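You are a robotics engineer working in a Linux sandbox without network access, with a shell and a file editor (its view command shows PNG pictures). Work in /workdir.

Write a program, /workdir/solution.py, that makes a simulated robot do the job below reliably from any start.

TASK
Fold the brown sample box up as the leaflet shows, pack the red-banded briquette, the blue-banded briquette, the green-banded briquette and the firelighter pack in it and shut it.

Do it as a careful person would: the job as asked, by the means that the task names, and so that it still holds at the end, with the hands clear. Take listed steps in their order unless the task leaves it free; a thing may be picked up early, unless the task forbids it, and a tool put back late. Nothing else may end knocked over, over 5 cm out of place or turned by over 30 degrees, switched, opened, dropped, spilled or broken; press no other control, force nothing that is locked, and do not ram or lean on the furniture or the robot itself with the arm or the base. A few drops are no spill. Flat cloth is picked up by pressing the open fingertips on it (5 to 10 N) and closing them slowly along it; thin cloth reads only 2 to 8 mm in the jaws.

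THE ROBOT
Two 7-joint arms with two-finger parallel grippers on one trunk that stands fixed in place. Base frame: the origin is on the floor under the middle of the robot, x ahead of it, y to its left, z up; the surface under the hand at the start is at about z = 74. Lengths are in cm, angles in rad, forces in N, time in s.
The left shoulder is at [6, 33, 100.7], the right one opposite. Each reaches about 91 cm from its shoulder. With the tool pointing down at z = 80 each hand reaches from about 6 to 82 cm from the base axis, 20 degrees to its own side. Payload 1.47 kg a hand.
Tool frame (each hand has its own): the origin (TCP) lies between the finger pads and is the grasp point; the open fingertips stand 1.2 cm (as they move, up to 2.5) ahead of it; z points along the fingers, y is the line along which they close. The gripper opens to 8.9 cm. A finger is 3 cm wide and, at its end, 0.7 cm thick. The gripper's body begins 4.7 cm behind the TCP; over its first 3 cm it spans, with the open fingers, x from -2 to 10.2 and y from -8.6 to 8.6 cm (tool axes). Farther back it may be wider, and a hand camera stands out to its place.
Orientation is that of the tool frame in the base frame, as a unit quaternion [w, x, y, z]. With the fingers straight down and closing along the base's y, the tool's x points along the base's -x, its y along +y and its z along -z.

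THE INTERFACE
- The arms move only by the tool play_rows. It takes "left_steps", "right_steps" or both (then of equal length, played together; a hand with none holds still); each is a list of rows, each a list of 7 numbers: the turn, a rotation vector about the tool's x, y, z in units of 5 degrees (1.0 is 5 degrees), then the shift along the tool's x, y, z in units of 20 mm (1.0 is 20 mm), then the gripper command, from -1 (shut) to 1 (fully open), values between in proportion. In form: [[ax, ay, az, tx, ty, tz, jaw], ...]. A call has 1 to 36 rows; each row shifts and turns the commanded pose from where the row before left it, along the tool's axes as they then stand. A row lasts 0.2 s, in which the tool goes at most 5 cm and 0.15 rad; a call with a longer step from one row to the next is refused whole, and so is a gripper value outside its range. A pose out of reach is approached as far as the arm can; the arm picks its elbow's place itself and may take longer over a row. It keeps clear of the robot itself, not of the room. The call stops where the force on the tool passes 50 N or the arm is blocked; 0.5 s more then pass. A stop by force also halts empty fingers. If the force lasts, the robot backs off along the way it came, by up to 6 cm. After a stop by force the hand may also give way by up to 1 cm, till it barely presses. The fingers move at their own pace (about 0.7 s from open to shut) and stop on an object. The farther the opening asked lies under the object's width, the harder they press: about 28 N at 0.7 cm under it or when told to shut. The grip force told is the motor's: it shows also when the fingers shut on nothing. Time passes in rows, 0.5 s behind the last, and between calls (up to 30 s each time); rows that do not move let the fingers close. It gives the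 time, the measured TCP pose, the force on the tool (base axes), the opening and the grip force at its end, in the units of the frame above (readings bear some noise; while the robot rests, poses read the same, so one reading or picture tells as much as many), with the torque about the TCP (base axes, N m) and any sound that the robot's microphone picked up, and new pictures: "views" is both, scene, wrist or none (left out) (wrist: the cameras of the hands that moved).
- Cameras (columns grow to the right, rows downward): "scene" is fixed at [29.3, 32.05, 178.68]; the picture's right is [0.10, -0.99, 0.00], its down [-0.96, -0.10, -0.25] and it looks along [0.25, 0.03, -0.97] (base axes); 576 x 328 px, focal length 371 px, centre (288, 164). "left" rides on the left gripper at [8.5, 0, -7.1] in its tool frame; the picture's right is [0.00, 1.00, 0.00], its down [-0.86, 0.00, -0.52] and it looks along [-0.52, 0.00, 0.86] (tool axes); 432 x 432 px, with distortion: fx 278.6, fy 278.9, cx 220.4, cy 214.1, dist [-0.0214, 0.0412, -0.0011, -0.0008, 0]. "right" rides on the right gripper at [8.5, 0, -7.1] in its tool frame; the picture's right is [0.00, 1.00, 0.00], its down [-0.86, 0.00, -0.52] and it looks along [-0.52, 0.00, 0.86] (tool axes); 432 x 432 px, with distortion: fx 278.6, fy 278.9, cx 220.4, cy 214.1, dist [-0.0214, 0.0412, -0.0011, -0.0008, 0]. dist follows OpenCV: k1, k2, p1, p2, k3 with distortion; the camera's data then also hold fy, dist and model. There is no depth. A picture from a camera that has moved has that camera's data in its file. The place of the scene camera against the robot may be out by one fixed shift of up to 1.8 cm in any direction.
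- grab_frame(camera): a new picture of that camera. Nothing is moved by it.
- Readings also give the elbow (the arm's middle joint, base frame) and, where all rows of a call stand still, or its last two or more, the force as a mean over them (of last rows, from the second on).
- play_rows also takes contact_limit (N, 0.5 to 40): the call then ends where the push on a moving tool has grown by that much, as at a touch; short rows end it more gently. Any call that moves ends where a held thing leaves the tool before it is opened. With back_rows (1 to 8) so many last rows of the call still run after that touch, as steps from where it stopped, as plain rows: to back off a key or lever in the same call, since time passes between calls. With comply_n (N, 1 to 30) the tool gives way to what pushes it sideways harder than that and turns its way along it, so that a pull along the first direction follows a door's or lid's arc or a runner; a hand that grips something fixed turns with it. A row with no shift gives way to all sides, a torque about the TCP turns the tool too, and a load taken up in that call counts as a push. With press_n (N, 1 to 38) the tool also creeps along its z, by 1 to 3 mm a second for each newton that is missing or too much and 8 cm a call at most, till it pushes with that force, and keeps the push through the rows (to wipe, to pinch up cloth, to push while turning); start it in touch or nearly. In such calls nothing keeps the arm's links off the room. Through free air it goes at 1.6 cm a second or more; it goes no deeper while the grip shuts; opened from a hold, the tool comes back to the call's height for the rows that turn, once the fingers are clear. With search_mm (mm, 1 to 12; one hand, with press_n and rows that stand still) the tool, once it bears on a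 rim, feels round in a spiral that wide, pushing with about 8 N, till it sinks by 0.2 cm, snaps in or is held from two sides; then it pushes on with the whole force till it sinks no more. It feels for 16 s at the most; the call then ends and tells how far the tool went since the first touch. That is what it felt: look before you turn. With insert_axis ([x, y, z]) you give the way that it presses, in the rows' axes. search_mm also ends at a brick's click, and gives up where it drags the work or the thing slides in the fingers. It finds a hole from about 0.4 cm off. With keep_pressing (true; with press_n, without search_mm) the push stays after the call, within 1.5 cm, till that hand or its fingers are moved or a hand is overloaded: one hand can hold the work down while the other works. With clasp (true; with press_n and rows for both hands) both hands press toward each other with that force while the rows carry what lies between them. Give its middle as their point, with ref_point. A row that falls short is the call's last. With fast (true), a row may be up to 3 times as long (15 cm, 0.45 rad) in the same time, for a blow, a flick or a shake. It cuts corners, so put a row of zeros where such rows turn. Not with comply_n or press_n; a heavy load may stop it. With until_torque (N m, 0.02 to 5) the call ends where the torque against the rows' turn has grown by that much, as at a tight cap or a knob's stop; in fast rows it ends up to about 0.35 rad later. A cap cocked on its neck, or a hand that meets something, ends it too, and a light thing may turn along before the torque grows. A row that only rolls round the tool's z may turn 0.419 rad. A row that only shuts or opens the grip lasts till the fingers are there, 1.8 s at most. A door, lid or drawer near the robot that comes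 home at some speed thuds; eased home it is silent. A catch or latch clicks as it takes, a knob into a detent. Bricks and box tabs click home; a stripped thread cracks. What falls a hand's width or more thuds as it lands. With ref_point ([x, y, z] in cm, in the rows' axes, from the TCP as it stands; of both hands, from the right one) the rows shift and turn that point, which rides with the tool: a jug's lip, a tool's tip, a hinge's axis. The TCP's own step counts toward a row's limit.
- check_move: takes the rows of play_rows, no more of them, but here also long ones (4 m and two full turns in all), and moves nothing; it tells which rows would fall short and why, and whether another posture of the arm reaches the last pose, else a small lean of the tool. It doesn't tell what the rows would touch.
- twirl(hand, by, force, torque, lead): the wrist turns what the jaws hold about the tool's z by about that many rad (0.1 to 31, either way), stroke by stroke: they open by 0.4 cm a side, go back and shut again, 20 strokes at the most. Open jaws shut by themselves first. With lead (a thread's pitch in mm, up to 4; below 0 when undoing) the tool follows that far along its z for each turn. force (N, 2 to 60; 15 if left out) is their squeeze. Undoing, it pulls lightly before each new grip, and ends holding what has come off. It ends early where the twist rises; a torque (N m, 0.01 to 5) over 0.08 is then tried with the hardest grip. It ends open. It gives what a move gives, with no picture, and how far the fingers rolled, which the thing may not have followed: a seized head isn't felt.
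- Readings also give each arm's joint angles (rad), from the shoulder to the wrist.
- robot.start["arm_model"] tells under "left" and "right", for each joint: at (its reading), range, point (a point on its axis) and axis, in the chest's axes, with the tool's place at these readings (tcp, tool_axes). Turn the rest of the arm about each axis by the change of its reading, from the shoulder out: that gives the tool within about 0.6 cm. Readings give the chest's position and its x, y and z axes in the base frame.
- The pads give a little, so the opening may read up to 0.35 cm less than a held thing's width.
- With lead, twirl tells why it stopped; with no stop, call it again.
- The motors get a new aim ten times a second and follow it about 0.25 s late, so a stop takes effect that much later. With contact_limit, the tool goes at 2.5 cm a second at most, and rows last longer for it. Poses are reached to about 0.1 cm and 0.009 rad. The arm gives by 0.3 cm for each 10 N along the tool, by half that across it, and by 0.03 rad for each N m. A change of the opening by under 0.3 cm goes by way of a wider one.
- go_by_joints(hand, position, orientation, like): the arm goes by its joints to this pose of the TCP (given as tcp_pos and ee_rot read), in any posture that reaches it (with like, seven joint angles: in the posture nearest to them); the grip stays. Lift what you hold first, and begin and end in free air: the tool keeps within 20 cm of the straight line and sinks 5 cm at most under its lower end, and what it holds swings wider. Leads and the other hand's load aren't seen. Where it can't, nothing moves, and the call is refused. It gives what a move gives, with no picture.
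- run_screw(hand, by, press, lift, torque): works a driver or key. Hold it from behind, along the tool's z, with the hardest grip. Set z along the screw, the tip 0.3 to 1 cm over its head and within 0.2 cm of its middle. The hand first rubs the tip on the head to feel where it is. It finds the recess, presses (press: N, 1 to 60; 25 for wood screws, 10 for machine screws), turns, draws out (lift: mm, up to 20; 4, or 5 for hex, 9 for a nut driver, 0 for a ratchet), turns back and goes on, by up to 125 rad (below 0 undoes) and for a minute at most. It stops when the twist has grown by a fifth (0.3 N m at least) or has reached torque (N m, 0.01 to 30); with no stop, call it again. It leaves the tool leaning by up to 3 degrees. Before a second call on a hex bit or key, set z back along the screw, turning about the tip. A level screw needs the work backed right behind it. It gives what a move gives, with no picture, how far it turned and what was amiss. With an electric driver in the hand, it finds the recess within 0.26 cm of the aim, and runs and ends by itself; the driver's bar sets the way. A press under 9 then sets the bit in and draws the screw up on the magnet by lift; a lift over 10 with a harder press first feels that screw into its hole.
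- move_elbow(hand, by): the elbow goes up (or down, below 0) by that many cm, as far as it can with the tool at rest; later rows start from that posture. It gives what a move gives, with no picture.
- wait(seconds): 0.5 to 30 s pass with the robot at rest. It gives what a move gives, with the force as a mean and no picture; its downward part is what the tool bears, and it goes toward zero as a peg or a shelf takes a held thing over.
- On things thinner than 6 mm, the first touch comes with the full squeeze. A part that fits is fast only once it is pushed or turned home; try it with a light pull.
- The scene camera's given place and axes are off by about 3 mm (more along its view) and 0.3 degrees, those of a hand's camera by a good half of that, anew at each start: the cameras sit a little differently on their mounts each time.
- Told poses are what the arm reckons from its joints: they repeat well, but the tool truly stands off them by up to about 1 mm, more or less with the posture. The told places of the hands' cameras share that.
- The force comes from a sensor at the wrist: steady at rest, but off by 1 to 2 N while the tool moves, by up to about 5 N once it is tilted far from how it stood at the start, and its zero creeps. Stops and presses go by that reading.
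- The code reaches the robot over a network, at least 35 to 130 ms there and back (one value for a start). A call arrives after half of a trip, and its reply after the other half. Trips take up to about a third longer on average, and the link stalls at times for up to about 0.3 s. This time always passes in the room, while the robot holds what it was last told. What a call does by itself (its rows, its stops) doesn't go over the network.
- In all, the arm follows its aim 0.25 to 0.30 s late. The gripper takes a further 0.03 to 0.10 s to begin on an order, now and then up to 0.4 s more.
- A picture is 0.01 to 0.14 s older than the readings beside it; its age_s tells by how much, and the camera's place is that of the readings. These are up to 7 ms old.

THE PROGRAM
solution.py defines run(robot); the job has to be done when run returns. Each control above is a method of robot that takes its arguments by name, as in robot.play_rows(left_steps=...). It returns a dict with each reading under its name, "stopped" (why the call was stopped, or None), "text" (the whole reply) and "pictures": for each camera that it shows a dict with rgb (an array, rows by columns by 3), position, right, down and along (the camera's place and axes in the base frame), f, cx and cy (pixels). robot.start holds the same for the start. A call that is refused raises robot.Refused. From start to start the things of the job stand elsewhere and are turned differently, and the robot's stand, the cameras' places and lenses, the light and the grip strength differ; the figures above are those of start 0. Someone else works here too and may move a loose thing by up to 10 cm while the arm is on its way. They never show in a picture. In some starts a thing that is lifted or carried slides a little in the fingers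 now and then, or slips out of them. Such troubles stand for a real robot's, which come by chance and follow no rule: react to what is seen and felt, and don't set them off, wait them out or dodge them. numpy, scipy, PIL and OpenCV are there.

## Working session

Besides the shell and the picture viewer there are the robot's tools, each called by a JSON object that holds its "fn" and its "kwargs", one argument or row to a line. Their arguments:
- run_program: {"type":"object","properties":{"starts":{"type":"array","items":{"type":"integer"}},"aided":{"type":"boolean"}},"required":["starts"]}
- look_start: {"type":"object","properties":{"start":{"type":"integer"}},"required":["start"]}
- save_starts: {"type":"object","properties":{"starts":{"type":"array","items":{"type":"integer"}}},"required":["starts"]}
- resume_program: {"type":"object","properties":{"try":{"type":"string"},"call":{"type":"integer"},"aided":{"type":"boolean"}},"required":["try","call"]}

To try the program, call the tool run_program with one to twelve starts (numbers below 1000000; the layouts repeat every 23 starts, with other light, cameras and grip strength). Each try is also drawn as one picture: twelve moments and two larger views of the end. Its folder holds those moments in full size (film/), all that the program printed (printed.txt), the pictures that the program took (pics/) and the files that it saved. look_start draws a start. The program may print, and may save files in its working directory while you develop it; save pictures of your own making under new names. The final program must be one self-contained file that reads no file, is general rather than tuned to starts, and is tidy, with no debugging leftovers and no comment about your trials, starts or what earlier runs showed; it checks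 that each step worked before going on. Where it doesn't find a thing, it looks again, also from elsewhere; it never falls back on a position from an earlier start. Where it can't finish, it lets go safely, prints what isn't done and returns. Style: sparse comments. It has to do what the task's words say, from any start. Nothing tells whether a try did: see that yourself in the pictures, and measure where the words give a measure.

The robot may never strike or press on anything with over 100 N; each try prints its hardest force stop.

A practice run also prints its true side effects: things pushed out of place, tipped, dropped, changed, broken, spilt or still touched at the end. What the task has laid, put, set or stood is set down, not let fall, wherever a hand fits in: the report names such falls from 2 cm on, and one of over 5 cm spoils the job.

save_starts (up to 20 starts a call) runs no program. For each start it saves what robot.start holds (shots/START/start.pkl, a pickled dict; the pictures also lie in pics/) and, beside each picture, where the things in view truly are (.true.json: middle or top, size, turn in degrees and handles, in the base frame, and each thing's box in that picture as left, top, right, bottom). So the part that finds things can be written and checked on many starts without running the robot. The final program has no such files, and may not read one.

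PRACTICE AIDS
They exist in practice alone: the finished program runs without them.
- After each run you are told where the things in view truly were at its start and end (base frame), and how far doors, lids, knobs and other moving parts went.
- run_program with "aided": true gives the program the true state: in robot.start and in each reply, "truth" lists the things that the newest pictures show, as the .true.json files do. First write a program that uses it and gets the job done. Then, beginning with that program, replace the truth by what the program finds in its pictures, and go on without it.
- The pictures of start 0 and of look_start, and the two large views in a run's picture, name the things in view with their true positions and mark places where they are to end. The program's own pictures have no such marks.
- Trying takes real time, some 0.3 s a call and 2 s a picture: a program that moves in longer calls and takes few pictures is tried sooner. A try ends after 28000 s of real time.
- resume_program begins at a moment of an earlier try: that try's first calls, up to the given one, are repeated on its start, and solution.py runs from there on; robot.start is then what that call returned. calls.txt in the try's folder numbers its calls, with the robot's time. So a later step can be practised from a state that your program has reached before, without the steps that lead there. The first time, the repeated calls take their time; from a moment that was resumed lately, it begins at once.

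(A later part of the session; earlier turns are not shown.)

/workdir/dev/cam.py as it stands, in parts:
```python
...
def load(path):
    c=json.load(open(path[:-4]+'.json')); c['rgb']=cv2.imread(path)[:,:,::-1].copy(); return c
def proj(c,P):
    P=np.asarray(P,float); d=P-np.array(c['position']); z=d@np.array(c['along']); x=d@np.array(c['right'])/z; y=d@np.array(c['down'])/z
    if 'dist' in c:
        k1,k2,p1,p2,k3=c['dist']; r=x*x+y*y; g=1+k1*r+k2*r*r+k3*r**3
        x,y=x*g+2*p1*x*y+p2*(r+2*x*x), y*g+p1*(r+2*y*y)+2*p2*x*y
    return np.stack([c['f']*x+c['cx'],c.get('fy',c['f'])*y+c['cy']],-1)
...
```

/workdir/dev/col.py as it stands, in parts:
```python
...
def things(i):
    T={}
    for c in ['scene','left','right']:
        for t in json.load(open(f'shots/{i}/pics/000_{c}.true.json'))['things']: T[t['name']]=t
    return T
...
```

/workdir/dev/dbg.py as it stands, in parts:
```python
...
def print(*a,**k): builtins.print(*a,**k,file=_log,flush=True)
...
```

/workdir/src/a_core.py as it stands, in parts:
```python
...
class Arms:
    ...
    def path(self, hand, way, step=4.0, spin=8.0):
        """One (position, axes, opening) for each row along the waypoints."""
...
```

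View /workdir/start0/pics/000_scene.png

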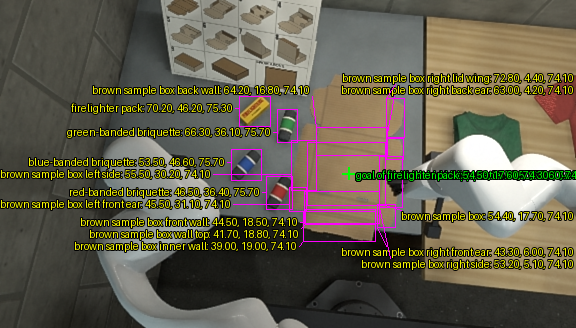

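View /workdir/runs/041_start0/film.png

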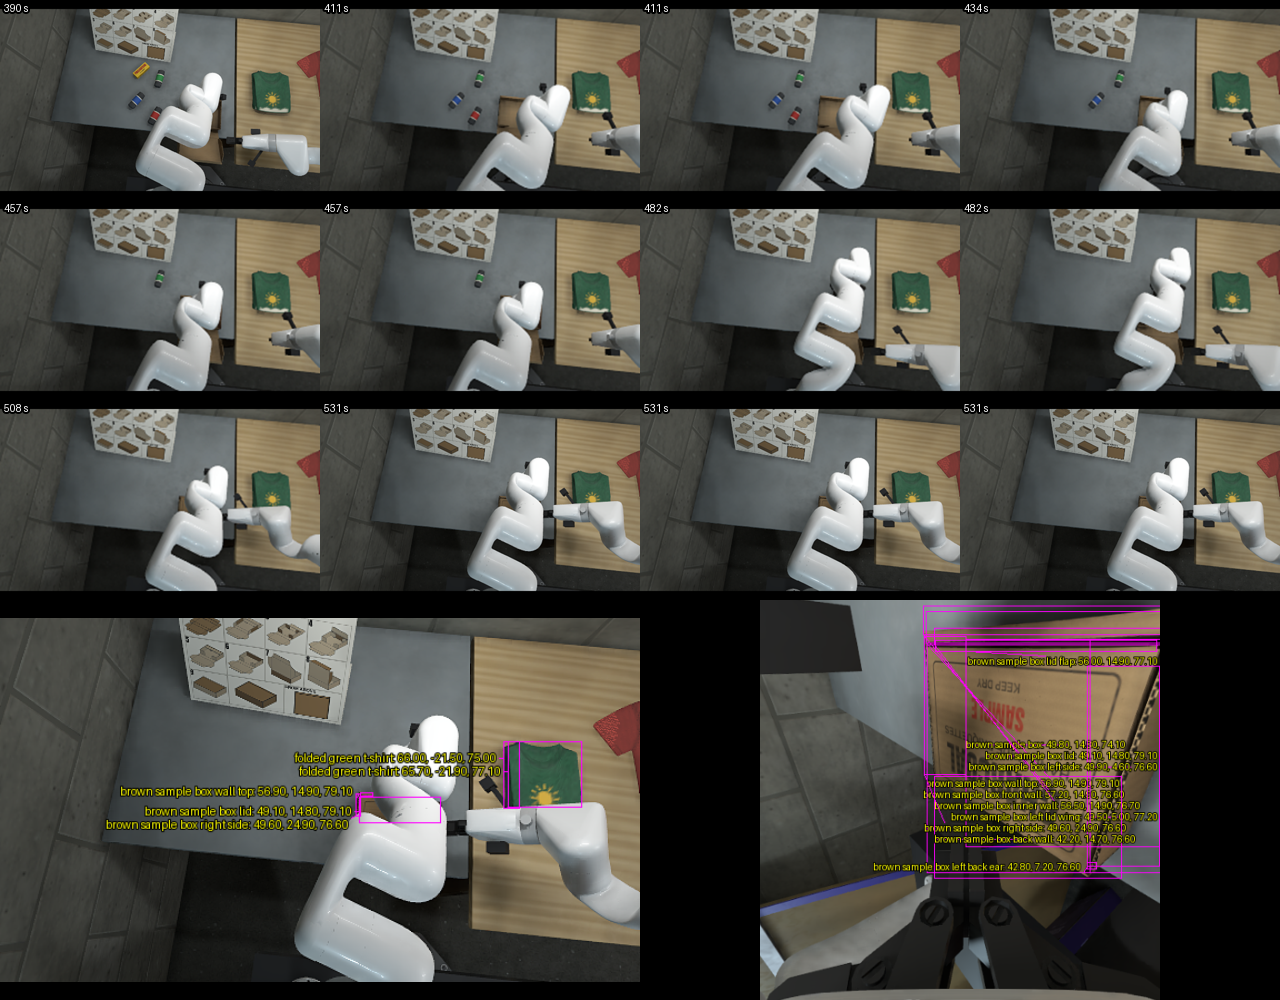

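```bash
cd /workdir && cut -c1-200 runs/041_start0/log.txt | head -60; cat runs/041_start0/printed.txt; ls runs/041_start0/pics; cat dev/col.py; python3 - <<'E'
import pickle,numpy as np
np.set_printoptions(precision=1,suppress=True,linewidth=200)
L=pickle.load(open('tmp/lay.pkl','rb'))
for i,(c,o,yaw,its) in L.items():
    s=pickle.load(open(f'shots/{i}/start.pkl','rb'))
    print(i,c,o-c,round(yaw),[(tuple((np.array(k[0])-c).round().astype(int).tolist()),int(k[1])) for k in its],np.round(s['left_tcp_pos']),np.round(s['right_tcp_pos']))
E
```

```text
391s  box(49.8,14.5,90) RS=89 LS=89 LBE=91 FW=89 WT=85 IW=94 BW=33 FLAP=69 LW=89
firelighter pack 3.56 3.56 weight [ 0.2 -0.3 -0.5]
   >> stopped in row 4 (left hand): the force on the tool changed by as much as was asked; the commanded pose now lies on the row's line, as far along as the tool got []
416s down [-6.56  0.19  3.6 ] box(49.8,14.5,90) RS=89 LS=89 LBE=91 FW=89 WT=85 IW=94 BW=33 LW=89 RW=97
[('red-b', array([21.9,  3.3,  1.7])), ('blue-', array([32.1, -3.7,  1.7])), ('green', array([ 21.6, -16.5,   1.7])), ('firel', array([-6.5,  0.2,  1.6]))]
red-banded briquette 3.49 3.49 weight [ 0.  -0.3 -0.6]
   >> stopped in row 4 (left hand): the force on the tool changed by as much as was asked; the commanded pose now lies on the row's line, as far along as the tool got []
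435s down [-1.6   0.21  3.76] box(49.8,14.5,90) RS=89 LS=89 LBE=91 FW=89 WT=85 IW=94 BW=33 LW=89 RW=97 lF[-0.5 -0.2  0.6]
[('red-b', array([-1.6,  0.1,  2. ])), ('blue-', array([32.1, -3.7,  1.7])), ('green', array([ 21.6, -16.5,   1.7])), ('firel', array([-7. ,  0.2,  1.6]))]
blue-banded briquette 3.49 3.49 weight [ 0.  -0.4 -0.6]
   >> stopped in row 3 (left hand): the force on the tool changed by as much as was asked; the commanded pose now lies on the row's line, as far along as the tool got []
454s down [2.69 0.16 4.84] box(50.0,14.3,89) RS=89 LS=89 LBE=91 FW=89 WT=85 IW=94 BW=33 LW=89 RW=97
[('red-b', array([-3.5, -0.1,  2.1])), ('blue-', array([2.6, 0.2, 2. ])), ('green', array([ 21.6, -16.5,   1.7])), ('firel', array([-7.2, -0. ,  1.6]))]
green-banded briquette 3.49 3.49 weight [ 0.  -0.5 -0.4]
   >> stopped in row 3 (left hand): the force on the tool changed by as much as was asked; the commanded pose now lies on the row's line, as far along as the tool got []
472s down [6.59 0.09 5.07] box(50.0,14.3,89) RS=89 LS=89 LBE=91 FW=89 WT=85 IW=94 BW=33 LW=89 RW=97 lF[ 0.8 -0.8  1.5]
[('red-b', array([-3.2, -0.1,  2.1])), ('blue-', array([2.5, 0.2, 2. ])), ('green', array([7.3, 0.2, 2. ])), ('firel', array([-6.9, -0. ,  1.6]))]
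480s stop box(49.7,14.6,90) RS=89 LS=89 RFE=90 RBE=91 LBE=91 FW=89 WT=85 IW=94 BW=33 LW=89 lF[-0.5 -1.4  0.6]
   straighten right [103. -27. -58. 155.  65.  13. -19.] -> [ 41. -13.   1. 153.  84.  34. -30.] 2.1s miss 0.05
487s ready box(49.7,14.7,89) LS=89 RFE=90 LBE=91 FW=89 WT=85 IW=94 BW=33 FLAP=69 LW=89 lF[-0.7 -0.5  0.2] rF[-0.7  0.4 -0.4]
[ 42.97  17.48   2.58 141.92 116.48  35.12 -65.49]
490s back box(49.7,14.8,90) LS=89 RFE=90 LBE=90 FW=89 WT=85 IW=94 BW=80 LID=4 FLAP=69 LW=89 rF[-0.7  0.8 -0.1]
493s lid 75 box(49.7,14.7,90) LS=89 RFE=90 LBE=90 FW=89 WT=85 IW=94 BW=90 LID=13 FLAP=69 LW=89 lF[-0.7 -1.9 -0.6] rF[0.5 2.1 0.2]
495s lid 60 box(49.7,14.7,90) LS=89 RFE=90 LBE=90 FW=89 WT=85 IW=94 BW=90 LID=28 FLAP=69 LW=89 lF[-0.5 -2.2  0.1] rF[-0.3  1.2  2. ]
496s lid 45 box(49.7,14.7,90) LS=89 RFE=90 LBE=90 FW=89 WT=85 IW=94 BW=90 LID=42 FLAP=69 LW=89 lF[-0.8 -2.1  0. ] rF[0.1 0.8 2.1]
498s lid 30 box(49.7,14.7,90) LS=89 RFE=90 LBE=90 FW=89 WT=85 IW=94 BW=90 LID=57 FLAP=69 LW=89 lF[-0.6 -1.6  0.4] rF[0.3 0.  2. ]
499s lid 23 box(49.7,14.7,90) LS=89 RFE=90 LBE=90 FW=89 WT=85 IW=94 BW=90 LID=64 FLAP=69 LW=89 lF[-0.4 -1.7  0.2] rF[-0.2 -0.4  2.3]
502s flap -8 box(49.7,14.7,90) RS=89 LS=89 LBE=90 FW=89 WT=85 IW=94 BW=90 LID=64 FLAP=71 LW=89 RW=97 lF[-1.  -1.6 -0.2] rF[-0.6  1.4  2.2]
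503s flap -7.2 box(49.7,14.7,91) RS=89 LS=89 LBE=90 FW=89 WT=85 IW=94 BW=90 LID=62 FLAP=84 LW=89 RW=97 lF[-0.6 -2.2 -0.8] rF[-1.3  2.6  3.7]
504s flap -6.6 box(49.7,14.7,91) RS=89 LS=89 LBE=90 FW=89 WT=85 IW=94 BW=90 LID=62 FLAP=93 LW=89 RW=97 lF[-0.3 -2.3 -1.1] rF[-1.2  2.5  3.8]
506s flap -6.1 box(49.7,14.7,91) RS=89 LS=89 LBE=90 FW=89 WT=85 IW=94 BW=90 LID=63 FLAP=101 LW=89 RW=97 lF[ 0.  -2.4 -1. ] rF[-1.3  2.3  3.4]
507s lid 15 box(49.7,14.8,91) LS=89 LBE=90 FW=89 WT=85 IW=94 BW=90 LID=71 FLAP=105 LW=89 RW=97 lF[-0.2 -1.9 -0.5] rF[-0.4  1.9  2.5]
508s lid 9 box(49.7,14.8,91) LS=89 LBE=90 FW=89 WT=85 IW=94 BW=90 LID=78 FLAP=97 LW=89 RW=97 rF[-0.5  1.9  2.2]
510s lid 3 box(49.8,14.8,91) LS=89 LBE=90 FW=89 WT=85 IW=94 BW=90 LID=84 FLAP=95 LW=89 RW=97 rF[0.3 0.  2. ]
511s left off box(49.8,14.8,91) LS=89 LBE=90 FW=89 WT=85 IW=94 BW=90 LID=85 FLAP=94 LW=89 RW=97 lF[-0.6 -0.8  0.4] rF[-0.1  0.4  2. ]
512s press 0 box(49.8,14.8,91) LS=89 LBE=91 FW=89 WT=85 IW=94 BW=90 LID=88 FLAP=92 LW=89 RW=97 rF[-0.2  0.4  2.5]
513s press -0.3 box(49.8,14.8,91) LS=89 LBE=91 FW=89 WT=85 IW=94 BW=90 LID=91 FLAP=90 LW=89 RW=97 lF[-0.6 -0.5  0.2] rF[-0.1  0.7  3.1]
514s press -0.6 box(49.8,14.8,91) LS=90 LBE=91 FW=89 WT=85 IW=94 BW=90 LID=92 FLAP=88 LW=89 RW=97 rF[-1.2  1.6  5.8]
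515s press -0.9 box(49.8,14.8,91) LS=90 LBE=91 FW=89 WT=85 IW=94 BW=90 LID=92 FLAP=88 LW=89 RW=97 rF[-3.2  3.8 11.8]
518s off box(49.8,14.8,91) RS=90 LS=90 LBE=90 FW=89 WT=85 IW=94 LID=92 FLAP=87 LW=89 RW=97
524s wait box(49.8,14.8,91) RS=90 LS=90 LBE=90 FW=89 WT=85 IW=94 LID=92 FLAP=87 LW=89 RW=97 lF[-0.4 -0.5  0.5]
531s wait box(49.8,14.8,91) RS=90 LS=90 LBE=90 FW=89 WT=85 IW=94 LID=92 FLAP=87 LW=89 RW=97
275_left.json
275_left.png
291_left.json
291_left.png
296_left.json
296_left.png
311_left.json
311_left.png
312_scene.json
312_scene.png
import pickle,json,sys,numpy as np,cv2
sys.path.insert(0,'dev'); from cam import proj
np.set_printoptions(precision=2,suppress=True,linewidth=200)
def things(i):
    T={}
    for c in ['scene','left','right']:
        for t in json.load(open(f'shots/{i}/pics/000_{c}.true.json'))['things']: T[t['name']]=t
    return T
def samp(c,P):
    uv=proj(c,P).round().astype(int); ok=(uv[:,0]>2)&(uv[:,0]<429)&(uv[:,1]>2)&(uv[:,1]<255)
    return np.median(c['rgb'][uv[ok,1],uv[ok,0]],0) if ok.any() else np.full(3,np.nan)
def ch(v): return np.array([np.log(v[0]/v[2]),np.log(v[1]**2/v[0]/v[2])/2,v.mean()/100])
if __name__=='__main__':
  tiles=[]
  for i in range(23):
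    s=pickle.load(open(f'shots/{i}/start.pkl','rb')); T=things(i); b=T['brown sample box']; g=np.random.rand(300,3)*(1,1,0)
    R,L=s['pictures']['right'],s['pictures']['left']
    if i%2==0: print(i,'card',ch(samp(R,np.array(b['centre'])+(g-.5)*(10,10,0))),'tab',ch(samp(L,(42,40,74)+g*(25,25,0))),'wood',ch(samp(R,(30,-20,74)+g*(20,8,0))),'floor',ch(samp(L,(22,30,74)+g*(10,30,0))))
    X,Y=np.meshgrid(np.arange(95,20,-.3),np.arange(75,-25,-.3),indexing='ij'); P=np.dstack([X,Y,74+0*X]); im=np.zeros(X.shape+(3,),np.uint8)
    for c in (L,R):
        uv=proj(c,P).astype(np.float32)-.5; w=cv2.remap(c['rgb'],uv[...,0],uv[...,1],1); m=(w.max(2)>0)&((im.max(2)<45)|(Y<25)&(w.max(2)>45)); im[m]=w[m]
    cv2.putText(im,str(i),(3,20),0,.7,(255,255,255),2); tiles.append(im)
  tiles.append(tiles[0]*0)
  cv2.imwrite('tmp/m.png',np.vstack([np.hstack(tiles[k:k+6]) for k in range(0,24,6)])[...,::-1])
0 [38.8 -3.7] [15.5 21.4] -95 [((8, 40), -24), ((15, 50), -35), ((27, 40), -9), ((31, 50), -40)] [ 38.  52. 108.] [46.  5. 98.]
1 [33.8 -8.9] [ 9.7 23.2] -88 [((12, 42), -168), ((8, 49), 3), ((22, 52), -123), ((35, 47), -142)] [ 34.  47. 100.] [ 46.   5. 104.]
2 [33.6 -4. ] [18.6 19.7] -70 [((6, 45), -179), ((18, 50), -114), ((22, 41), -2), ((36, 48), 160)] [ 33.  44. 103.] [ 49.   3. 102.]
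3 [33.8 -9. ] [24.  18.8] -63 [((32, 53), -70), ((15, 62), -37), ((6, 42), 89), ((14, 40), 115)] [ 45.  46. 100.] [46.  7. 98.]
4 [34. -9.] [19.1 15.2] -108 [((13, 39), -3), ((7, 55), 52), ((30, 40), -13), ((17, 52), 96)] [ 38.  48. 108.] [ 46.   0. 107.]
5 [33.2 -9.2] [20.4 16. ] -96 [((8, 56), 137), ((38, 51), -82), ((19, 46), 144), ((30, 56), -75)] [34. 51. 98.] [ 46.   5. 101.]
6 [34.  -3.6] [13.6 19.6] -111 [((8, 41), 142), ((20, 57), 2), ((28, 63), 178), ((28, 44), -23)] [ 40.  50. 106.] [ 45.   9. 104.]
7 [33.3  1.1] [20. 23.] -57 [((9, 57), 113), ((24, 50), 162), ((9, 44), -94), ((36, 56), 10)] [ 32.  43. 105.] [ 46.   7. 102.]
8 [34.3 -4. ] [20.4 17.3] -125 [((8, 44), 172), ((10, 54), 17), ((28, 61), 106), ((32, 47), -90)] [ 42.  51. 108.] [ 46.   1. 102.]
9 [34.  -8.9] [21.3 14.9] -117 [((7, 45), 53), ((8, 59), 172), ((26, 39), 5), ((19, 49), 95)] [ 42.  51. 108.] [ 39.   5. 105.]
10 [33.8  0.8] [22.5 19.2] 102 [((18, 64), 103), ((9, 47), 103), ((19, 46), -72), ((29, 53), 173)] [ 40.  42. 108.] [ 46.   5. 102.]
11 [38.8 -3.9] [18.2 18.9] -98 [((12, 41), 174), ((36, 50), 32), ((24, 42), -131), ((22, 60), -33)] [ 45.  47. 104.] [ 46.   2. 106.]
12 [33.8  1.2] [20.1 16.8] -105 [((10, 43), -69), ((9, 55), 147), ((38, 47), 103), ((25, 57), 13)] [ 37.  43. 108.] [ 46.   8. 104.]
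13 [33.7 -9.1] [13.  19.1] -107 [((23, 41), -27), ((8, 45), -54), ((16, 58), -176), ((30, 53), 97)] [ 38.  51. 106.] [ 46.   8. 103.]
14 [38.7 -3.9] [16.9 22. ] -127 [((27, 41), -63), ((7, 54), 88), ((29, 60), 169), ((16, 46), -142)] [ 38.  41. 108.] [46.  7. 98.]
15 [33.3 -9.2] [19.4 18.7] -128 [((17, 52), 160), ((18, 42), 115), ((34, 43), 6), ((6, 43), 69)] [ 35.  42. 100.] [ 46.  -2. 107.]
16 [33.6 -8.8] [24.2 22.9] -115 [((10, 42), 22), ((21, 57), -6), ((9, 58), -102), ((31, 46), -16)] [ 38.  55. 108.] [ 46.   5. 102.]
17 [34. -4.] [18.  22.3] -107 [((7, 41), 11), ((14, 56), -177), ((19, 41), 18), ((32, 47), 174)] [ 43.  46. 108.] [ 46.   7. 100.]
18 [34.  -8.8] [24.1 15.3] -56 [((20, 57), -57), ((20, 42), -180), ((9, 49), -9), ((32, 47), -67)] [ 41.  42. 102.] [50. -3. 99.]
19 [33.6 -9.2] [19.8 15.3] -75 [((9, 42), 115), ((26, 61), 162), ((23, 44), 4), ((24, 53), -169)] [ 37.  51. 105.] [ 46.   5. 102.]
20 [33.8 -9. ] [17.6 20.1] -108 [((17, 58), 19), ((9, 44), -83), ((18, 42), -28), ((33, 57), -114)] [ 41.  48. 108.] [ 46.   8. 103.]
21 [33.8 -9. ] [18.8 15.5] -59 [((21, 42), 43), ((11, 49), -90), ((4, 40), 71), ((28, 50), -174)] [ 46.  44. 103.] [ 39.   4. 107.]
22 [33.1  1. ] [19.6 19.3] -100 [((11, 49), -73), ((21, 53), -64), ((24, 41), -2), ((34, 41), 82)] [ 28.  44. 104.] [ 46.   4. 100.]
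```

```bash
cd /workdir && grep -l "clamp" runs/*/log.txt | tail -3; f=$(grep -l "clamp" runs/*/log.txt | tail -1); cut -c1-170 $f | sed -E 's/ RS=[0-9]+ LS=[0-9]+//' | tail -22; echo; cut -c1-170 runs/023_start0/log.txt | grep -E "side 180|free|ear 150|pinched" | head -20; python3 - <<'E'
import json,sys
sys.path.insert(0,'dev')
from col import things
for i in (0,5,12,7):
    T=things(i)
    for k,v in T.items():
        if 'box' not in k and 'briq' not in k and 'pack' not in k: print(i,{a:b for a,b in v.items() if a!='box'})
E
```

```text
runs/025_start0/log.txt
runs/026_start0/log.txt
runs/027_start0/log.txt
133s  box(48.1,14.3,-90) RFE=74 LFE=79 LBE=78 lF[-4.1  0.5 11.7]
139s ready box(48.1,14.3,-90) LS=90 RFE=74 LFE=79 RBE=75 LBE=78 lF[-1.  -4.1 13.9]
144s up box(48.5,14.2,-89) RFE=90 LFE=90 LBE=78 FW=90 WT=5 IW=4 lF[ 0.7  0.9 13.3] rF[ 1.  -1.8 -0.1]
150s roll 87 box(48.6,14.1,-89) RFE=98 LFE=99 RBE=75 LBE=78 FW=91 WT=65 IW=13 lF[ 1.1  1.3 12.2] rF[-0.4 -1.8  3.9]
152s roll 120 box(48.6,14.1,-89) RFE=94 LFE=91 RBE=75 LBE=78 FW=91 WT=96 IW=11 lF[ 1.   1.1 12. ] rF[ 0.7 -0.5  5.1]
153s roll 90 box(48.6,14.2,-89) RFE=90 LFE=90 RBE=75 LBE=78 FW=89 WT=80 IW=6 lF[ 1.   1.2 12.1] rF[-0.4  0.   1.6]
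156s open box(48.6,14.2,-89) RFE=89 LFE=89 RBE=75 LBE=78 FW=84 WT=88 IW=7 lF[ 0.6  1.  12.2] rF[0.8 0.8 2.2]
161s jaws 2.77 box(48.6,14.2,-89) RFE=90 LFE=90 RBE=75 LBE=78 FW=90 WT=97 IW=55 lF[ 0.4  0.9 11.7] rF[ 0.1 -1.2  3.4]
163s low w=2.88 [ 4.85 -6.46  1.15] box(48.6,14.2,-89) RFE=90 LFE=90 RBE=75 LBE=78 FW=90 WT=96 IW=61 lF[ 0.2  1.5 12.6] rF[ 5.2 -6.2 14. ]
164s clamp w=2.2 [ 4.76 -6.92  1.19] box(48.5,14.2,-89) RFE=92 LFE=92 RBE=75 LBE=78 FW=91 WT=76 IW=90 lF[-0.1  0.9 10.5] rF[0.6 1.9 9.9]
166s rock -3 w=1.01 [ 4.78 -7.25  1.16] box(48.5,14.2,-89) RFE=90 LFE=90 RBE=75 LBE=78 FW=90 WT=70 IW=110 lF[ 0.   1.2 10.8] rF[-1.5 -0.5  3.2]
169s free box(48.5,14.2,-89) RFE=90 LFE=90 RBE=75 LBE=78 FW=90 WT=78 IW=101 lF[-0.3  0.4 12.6]

40s side 180 box(43.7,14.4,-90) RS=161 RFE=-77 RBE=-77 lF[-2.9 -0.8 16. ] rF[ 9.4 -6.1 17.7]
43s free box(43.7,14.4,-90) RS=85 RFE=-37 RBE=-37 lF[-2.3 -0.9 14.4]
70s side 180 box(44.1,14.5,-90) RS=85 LS=161 RFE=-37 LFE=-77 RBE=-37 LBE=-77 lF[-4.7 -5.8 20.2] rF[ 2.4 -0.4 14.6]
73s free box(44.1,14.5,-90) RS=85 LS=85 RFE=-37 LFE=-37 RBE=-37 LBE=-37 lF[0.1 0.8 0.1] rF[ 2.5 -0.6 15. ]
82s ear 150 box(44.1,14.5,-90) RS=85 LS=82 RFE=-37 LFE=146 RBE=-37 LBE=-37 lF[1.  0.4 0.5] rF[ 1.9 -0.4 14.6]
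85s free box(44.1,14.5,-90) RS=85 LS=82 RFE=-37 LFE=79 RBE=-37 rF[ 2.4 -0.2 14.7]
93s ear 150 box(44.1,14.5,-90) RS=85 LS=78 RFE=-37 LFE=79 RBE=-37 LBE=149 lF[0.5 0.6 0.3] rF[ 1.5 -0.5 14.3]
96s free box(44.1,14.5,-90) RS=85 LS=77 RFE=-37 LFE=79 RBE=-37 LBE=78 rF[ 1.5 -0.2 14.3]
104s pinched box(44.2,14.6,-90) RS=85 LS=90 RFE=-36 LFE=79 RBE=-37 LBE=78 lF[-1.1 -3.9 12. ] rF[ 0.6  0.2 13.8]
116s ear 150 box(44.4,14.5,-90) RS=79 LS=90 RFE=-36 LFE=79 RBE=146 LBE=78 lF[ 0.3 -1.5 12.5]
119s free box(44.4,14.5,-90) RS=78 LS=90 LFE=79 RBE=75 LBE=78 lF[ 0.3 -1.8 12.4]
127s ear 150 box(44.4,14.5,-90) RS=79 LS=90 RFE=144 LFE=79 RBE=75 LBE=78 lF[ 0.4 -1.1 12.2]
130s free box(44.4,14.5,-90) RS=78 LS=90 RFE=74 LFE=79 LBE=78 lF[ 0.4 -1.  12. ]
7 {'name': 'folded green t-shirt', 'centre': [60.7, -17.0, 77.1], 'size': [18.9, 22.9, 2.1], 'yaw': -89.0, 'tilt': 0, 'foot_top_z': [75.8, 78.3]}
```

```bash
cd /workdir && for r in 034 037 039; do echo == $r; grep -v 'as much as was' runs/${r}_start0/log.txt | sed -E 's/ (RS|LS|LFE|RFE|FW|WT|IW)=(8[5-9]|9[0-5])\b//g' | cut -c1-150 | head -34; done
```

```text
== 034
169s  box(48.5,14.2,-89) RBE=75 LBE=78 WT=78 IW=101 lF[ 0.4  0.3 12.5]
178s squeezed 1.48 box(48.5,14.2,-90) RBE=168 LBE=78 WT=79 IW=100 lF[-0.2  0.8 11.9]
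180s free box(48.5,14.2,-90) RBE=91 LBE=78 WT=79 IW=100 lF[-0.2  0.9 11.9]
198s squeezed 1.3 box(48.5,14.3,-90) RBE=91 LBE=170 lF[0.2 0.7 0.4] rF[ 3.4 -2.5 15.5]
200s free box(48.6,14.3,-90) RBE=91 LBE=91 rF[ 2.7 -1.4 14.7]
215s pinched 0.94 box(48.8,14.2,-90) RBE=91 LBE=91 lF[-1.2 -1.1 10.6]
224s turned box(59.7,14.4,90 tilt12) RBE=91 LBE=91 BW=-2
231s ready box(59.7,14.4,90 tilt12) LBE=91 lF[-0.5 -0.8  0. ] rF[-0.2  0.  -0.9]
235s down box(59.5,14.5,89 tilt2) LBE=91 BW=17 LID=6 LW=7 lF[ 1.5  3.6 13.3] rF[-1.7 -1.9 -3.5]
237s back 60 box(59.7,14.4,90 tilt2) LBE=91 BW=48 LID=6 LW=7 lF[ 1.   1.7 13.4] rF[-1.1  0.6 -2.5]
239s back 85 box(59.8,14.3,90) LBE=91 BW=78 LID=6 LW=5 lF[ 0.7  1.4 12.5] rF[-1.3  1.9 -0.7]
240s back 100 box(60.0,14.3,91) LBE=92 BW=91 LID=10 LW=11 lF[ 1.2 -2.1 12.3] rF[-2.8  6.   1.7]
242s free box(60.0,14.3,91) RBE=91 LBE=91 BW=34 lF[ 0.5 -1.5 13.7]
255s flat box(60.0,14.3,91) LBE=91 BW=5 LID=-2 lF[ 0.3 -1.9 13.8]
258s held [-4.88 17.4   2.66] box(60.0,14.3,91) LBE=91 lF[ 0.1 -2.6 13.2] rF[-8.4  4.  21.8]
262s left off box(60.0,14.4,91 tilt1) LBE=91 rF[-7.8  3.6 21.5]
268s ready box(60.0,14.4,91 tilt1) RBE=91 LBE=91 rF[-7.   3.2 21.2]
271s wing 60 box(60.0,14.4,91 tilt1) RBE=91 LBE=91 RW=61 lF[ 2.7 -1.6 -3.6] rF[-7.2  3.2 21.3]
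274s wing 131 box(60.1,14.2,90 tilt2) RBE=91 LBE=91 BW=2 RW=130 lF[2.6 0.6 1.2] rF[-6.1  2.5 21.9]
276s wing 165 box(60.1,14.2,90 tilt2) RBE=91 LBE=91 BW=2 RW=164 lF[ 1.6 -0.3  2.6] rF[-6.6  2.6 22.4]
277s wing 180 box(60.1,14.3,90 tilt2) RBE=91 LBE=91 BW=2 RW=172 lF[ 1.8  1.5 10.4] rF[-6.2  2.5 22. ]
278s pressed box(60.1,14.3,90 tilt2) RBE=91 LBE=91 BW=2 RW=172 lF[ 2.3  1.9 11.4] rF[-6.2  2.3 22.4]
281s free box(60.1,14.3,90 tilt2) RBE=91 LBE=91 BW=2 RW=97 lF[-0.4 -0.7  0.3] rF[-6.3  2.4 22.4]
== 037
282s  box(60.1,14.3,90 tilt2) RBE=91 LBE=91 BW=2 RW=97 rF[-2.2 -6.2 22.4]
   straighten right [127. -68. -59. 124. -54. 100.  81.] -> [ 32. -18.   1. 130.   1.  68.  33.] 2.7s miss 0.08
   straighten left [-141.   26.  151.  133.  -13.   70.   17.] -> [  5. -22.   0. 133.   0.  69.   5.] 4.4s miss 0.03
306s held box(60.1,14.2,90 tilt4) RBE=91 LBE=91 BW=4 RW=97 lF[ 3.1  7.9 21. ]
312s ready box(60.1,14.2,90 tilt4) RBE=91 LBE=91 BW=4 RW=97 lF[ 3.   8.  21.2]
314s wing 60 box(60.1,14.2,90 tilt4) RBE=91 LBE=91 BW=4 LW=60 RW=97 lF[ 3.3  7.5 20.8] rF[-3.7 -0.2 -2.6]
318s wing 131 box(60.3,14.4,91 tilt4) RBE=91 LBE=91 BW=4 LW=129 RW=97 lF[ 1.3  4.9 21.1] rF[-3.3  0.6  0.3]
319s wing 165 box(60.3,14.4,91 tilt4) RBE=91 LBE=91 BW=4 LW=162 RW=97 lF[ 1.9  4.7 20.9] rF[-2.1 -0.5  1.6]
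320s wing 170 box(60.3,14.4,91 tilt4) RBE=91 LBE=91 BW=4 LW=165 RW=97 lF[ 1.7  4.9 21.1] rF[-0.8 -0.6  2.6]
323s free box(60.3,14.4,91 tilt4) RBE=91 LBE=91 BW=4 LW=88 RW=97 lF[ 2.1  5.9 23.6]
331s ready box(60.4,14.4,91 tilt4) RBE=91 LBE=91 BW=4 LW=88 RW=97 lF[ 1.5  5.  21.2]
334s flap 60 box(60.4,14.5,91 tilt4) RBE=91 LBE=91 BW=4 FLAP=52 LW=88 RW=97 lF[ 1.7  3.4 21.7] rF[-0.7  4.1 -1.7]
336s flap 100 box(60.5,14.5,92 tilt4) RBE=91 LBE=91 BW=4 FLAP=87 LW=88 RW=97 lF[ 1.5  3.1 21.5] rF[-0.4  3.1 -1.3]
338s free box(60.5,14.5,92 tilt4) RBE=91 LBE=91 BW=4 FLAP=33 LW=88 RW=97 lF[ 1.5  2.8 21.1]
   straighten left [ -7.  47.  35.  78. -28.  64. -57.] -> [ 16.  41.   1.  80.  -1.  59. -71.] 1.5s miss 0.07
361s pinched 0.94 box(60.6,14.5,92) RBE=91 LBE=91 BW=6 LW=88 RW=97 lF[ 0.2  2.9 11.2]
   straighten right [ 113.  -44.  -83.  161.  -19.    2. -138.] -> [ 111.  -40.  -72.  160.   18.    3. -165.] 1.9s miss 0.07
374s ready box(49.5,14.6,90 tilt12) RBE=91 LBE=91 BW=7 FLAP=33 LW=92 lF[ 0.8 -0.6 -0.9] rF[-1.2  0.2 -0.2]
378s down box(49.5,14.5,89) RBE=91 LBE=90 BW=27 FLAP=34 LW=93 lF[ 1.6  4.6 13.9] rF[-1.2 -0.4 -1. ]
380s back 60 box(49.7,14.4,90) RBE=91 LBE=90 BW=55 LID=2 FLAP=34 LW=88 lF[ 1.   2.2 13.2] rF[-0.4  0.7 -0.9]
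381s back 85 box(49.7,14.3,90) RBE=91 LBE=90 BW=81 LID=4 FLAP=34 LW=88 lF[ 2.2  3.2 14.8] rF[-0.9  1.8  0. ]
383s back 96 box(49.9,14.3,91) RBE=91 LBE=91 BW=91 LID=7 FLAP=34 LW=88 lF[ 0.8 -0.1 12.8] rF[-2.3  5.9  1.9]
385s free box(49.9,14.3,91) RBE=91 LBE=91 BW=34 FLAP=34 LW=88 lF[ 0.6 -0.1 12.8]
396s left off box(49.8,14.3,90) RBE=91 LBE=91 BW=33 LW=88 RW=97
firelighter pack 3.56 3.56 weight [ 0.1 -0.6 -0.5]
415s down [-6.3   0.13  3.48] box(49.8,14.3,90) RBE=91 LBE=91 BW=33 LW=88 RW=97
[('red-b', array([22.1,  3.3,  1.7])), ('blue-', array([32.3, -3.7,  1.7])), ('green', array([ 21.8, -16.5,   1.7])), ('firel', array([-6.2,  0.3,  1.
red-banded briquette 3.49 3.49 weight [ 0.3 -0.4 -0.5]
433s down [6.56 0.25 3.53] box(49.8,14.3,90) RBE=91 LBE=91 BW=33 LW=88 RW=97 lF[-0.6 -0.5  0.2]
[('red-b', array([6.8, 0.2, 2.1])), ('blue-', array([32.3, -3.7,  1.7])), ('green', array([ 21.8, -16.5,   1.7])), ('firel', array([-6.1,  0.3,  1.6])
blue-banded briquette 3.49 3.49 weight [ 0.1 -0.4 -0.6]
453s down [2.34 0.18 3.62] box(49.8,14.5,90) RBE=91 LBE=91 BW=33 LW=88 RW=97
[('red-b', array([7.6, 0.2, 2. ])), ('blue-', array([2.4, 0.3, 2.1])), ('green', array([ 21.8, -16.5,   1.7])), ('firel', array([-6.1,  0.3,  1.6]))]
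green-banded briquette 3.49 3.49 weight [ 0.  -0.7 -0.4]
== 039
282s  box(60.1,14.3,90 tilt2) RBE=91 LBE=91 BW=2 RW=97 rF[-2.2 -6.2 22.4]
   straighten right [127. -68. -59. 124. -54. 100.  81.] -> [ 32. -18.   1. 130.   1.  68.  33.] 2.9s miss 0.05
   straighten left [-141.   26.  150.  133.  -13.   70.   17.] -> [  5. -22.   0. 133.   0.  69.   5.] 4.3s miss 0.05
306s held box(60.1,14.2,90 tilt4) RBE=91 LBE=91 BW=4 RW=97 lF[ 3.4  8.  21.4]
312s ready box(60.1,14.2,90 tilt4) RBE=91 LBE=91 BW=4 RW=97 lF[ 3.   7.7 21.4]
315s wing 60 box(60.1,14.2,90 tilt4) RBE=91 LBE=91 BW=4 LW=59 RW=97 lF[ 3.5  7.2 20.9] rF[-3.  -0.2 -3.4]
318s wing 131 box(60.4,14.5,91 tilt4) RBE=91 LBE=91 BW=4 LW=129 RW=97 lF[ 1.7  4.7 20.6] rF[-3.1  0.7  0.4]
319s wing 165 box(60.4,14.5,91 tilt4) RBE=91 LBE=91 BW=4 LW=163 RW=97 lF[ 2.   4.8 20.9] rF[-1.6 -0.1  2.2]
320s wing 170 box(60.4,14.5,91 tilt4) RBE=91 LBE=91 BW=4 LW=167 RW=97 lF[ 1.9  5.  20.9] rF[-2.1  0.1  2.4]
323s free box(60.4,14.5,91 tilt4) RBE=91 LBE=91 BW=4 LW=89 RW=97 lF[ 2.   4.7 20.8]
331s ready box(60.4,14.5,91 tilt4) RBE=91 LBE=91 BW=4 LW=89 RW=97 lF[ 2.4  4.5 22.9]
334s flap 60 box(60.5,14.5,92 tilt4) RBE=91 LBE=91 BW=4 FLAP=49 LW=89 RW=97 lF[ 1.6  3.  21.9] rF[-2.   5.6 -0.5]
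337s flap 148 box(60.5,14.6,92 tilt4) RBE=91 LBE=91 BW=4 FLAP=135 LW=89 RW=97 lF[ 1.6  2.5 21.5] rF[0.3 2.4 2.7]
339s free box(60.5,14.6,92 tilt4) RBE=91 LBE=91 BW=4 FLAP=69 LW=89 RW=97 lF[ 0.8  3.9 22.2]
   straighten left [ -8.  47.  35.  79. -28.  64. -57.] -> [ 16.  41.   1.  80.  -1.  60. -71.] 1.7s miss 0.08
363s pinched 0.94 box(60.6,14.5,92) RBE=91 LBE=91 BW=6 LW=89 RW=97 lF[ 0.6  3.6 12.5]
   straighten right [ 113.  -45.  -83.  160.  -21.    4. -136.] -> [ 112.  -40.  -73.  160.   19.    3. -165.] 1.7s miss 0.08
376s ready box(49.5,14.6,90 tilt11) RBE=91 LBE=91 BW=7 FLAP=69 LW=95 rF[-1.4  0.3 -0.1]
380s down box(49.6,14.6,89) RBE=91 LBE=91 BW=26 FLAP=69 LW=90 lF[ 2.2  4.3 14.3] rF[-0.7 -0.2 -0.7]
382s back 60 box(49.7,14.5,90) RBE=91 LBE=91 BW=54 LID=2 FLAP=69 LW=89 lF[ 1.8  3.3 13.6] rF[-0.5  1.4 -0.6]
384s back 85 box(49.8,14.5,90) RBE=91 LBE=91 BW=82 LID=4 FLAP=69 LW=89 lF[ 1.4  3.6 15.1] rF[-0.6  1.4 -0.3]
385s back 96 box(50.0,14.4,90) RBE=91 LBE=91 BW=91 LID=7 FLAP=69 LW=89 lF[ 1.3  1.  15.2] rF[-1.4  5.4  1.9]
387s free box(50.0,14.4,90) RBE=91 LBE=91 BW=34 FLAP=69 LW=89 lF[ 0.6  0.5 15.1]
391s left off box(49.8,14.5,90) RBE=91 LBE=91 BW=33 FLAP=69 LW=89
398s stop box(49.6,14.5,89) RBE=91 LBE=91 BW=33 FLAP=69 LW=89
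   straighten right [ 113.  -45.  -84.  160.  -24.    3. -134.] -> [ 111.  -40.  -72.  160.   20.    3. -166.] 2.5s miss 0.11
406s ready box(49.6,14.5,89) RBE=91 LBE=91 BW=33 FLAP=69 LW=89 rF[-0.7 -0.2 -0.4]
409s back box(49.8,14.8,88 tilt1) RBE=91 LBE=90 BW=82 LID=2 FLAP=69 LW=89 lF[-0.4 -1.4  0. ] rF[-0.8  1.  -0.3]
411s lid 75 box(49.5,15.2,88 tilt15) RBE=91 LBE=90 BW=89 LID=2 FLAP=69 LW=89 lF[ 0.4 -1.9 -1.5] rF[-1.1  1.8  0.5]
412s lid 60 box(49.8,15.4,88 tilt18) RBE=94 LBE=94 BW=91 LID=7 FLAP=69 LW=89 lF[ 1.7 -8.5 -3.3] rF[-3.3  8.5  4.4]
414s lid 45 box(50.2,15.6,88 tilt20) RBE=118 LBE=118 BW=92 LID=25 FLAP=69 LW=89 lF[  3.8 -17.1  -7. ] rF[-5.  18.1 11.5]
416s lid 30 box(49.6,15.0,90) LBE=106 BW=91 LID=57 FLAP=54 LW=89 RW=97 lF[-0.4 -2.1  0.9] rF[-0.2  1.6  0.8]
417s lid 23 box(49.6,15.0,90) LBE=104 BW=91 LID=64 FLAP=54 LW=89 RW=97 lF[-1.  -1.9  1.1] rF[-0.6  1.6  0.7]
TEXT clock: 417.9
```

```bash
cd /workdir && python3 - <<'E'
import pickle,sys,numpy as np,cv2
sys.path.insert(0,'dev'); from cam import proj
tiles=[]
for i in (0,5,12,22):
    s=pickle.load(open(f'shots/{i}/start.pkl','rb'))
    X,Y=np.meshgrid(np.arange(125,15,-.3),np.arange(100,-40,-.3),indexing='ij'); P=np.dstack([X,Y,74+0*X])
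    c=s['pictures']['scene']; uv=proj(c,P).astype(np.float32)-.5; im=cv2.remap(np.asarray(c['rgb']),uv[...,0],uv[...,1],1)
    for x in range(20,125,20): cv2.line(im,(0,int((125-x)/.3)),(12,int((125-x)/.3)),(255,255,0)); cv2.putText(im,str(x),(14,int((125-x)/.3)+4),0,.4,(255,255,0))
    for y in range(-20,100,20): cv2.putText(im,'|'+str(y),(int((100-y)/.3),360),0,.4,(255,255,0))
    tiles.append(im)
cv2.imwrite('tmp/m.png',np.vstack([np.hstack(tiles[:2]),np.hstack(tiles[2:])])[...,::-1])
E
```

```text
(no output)
```

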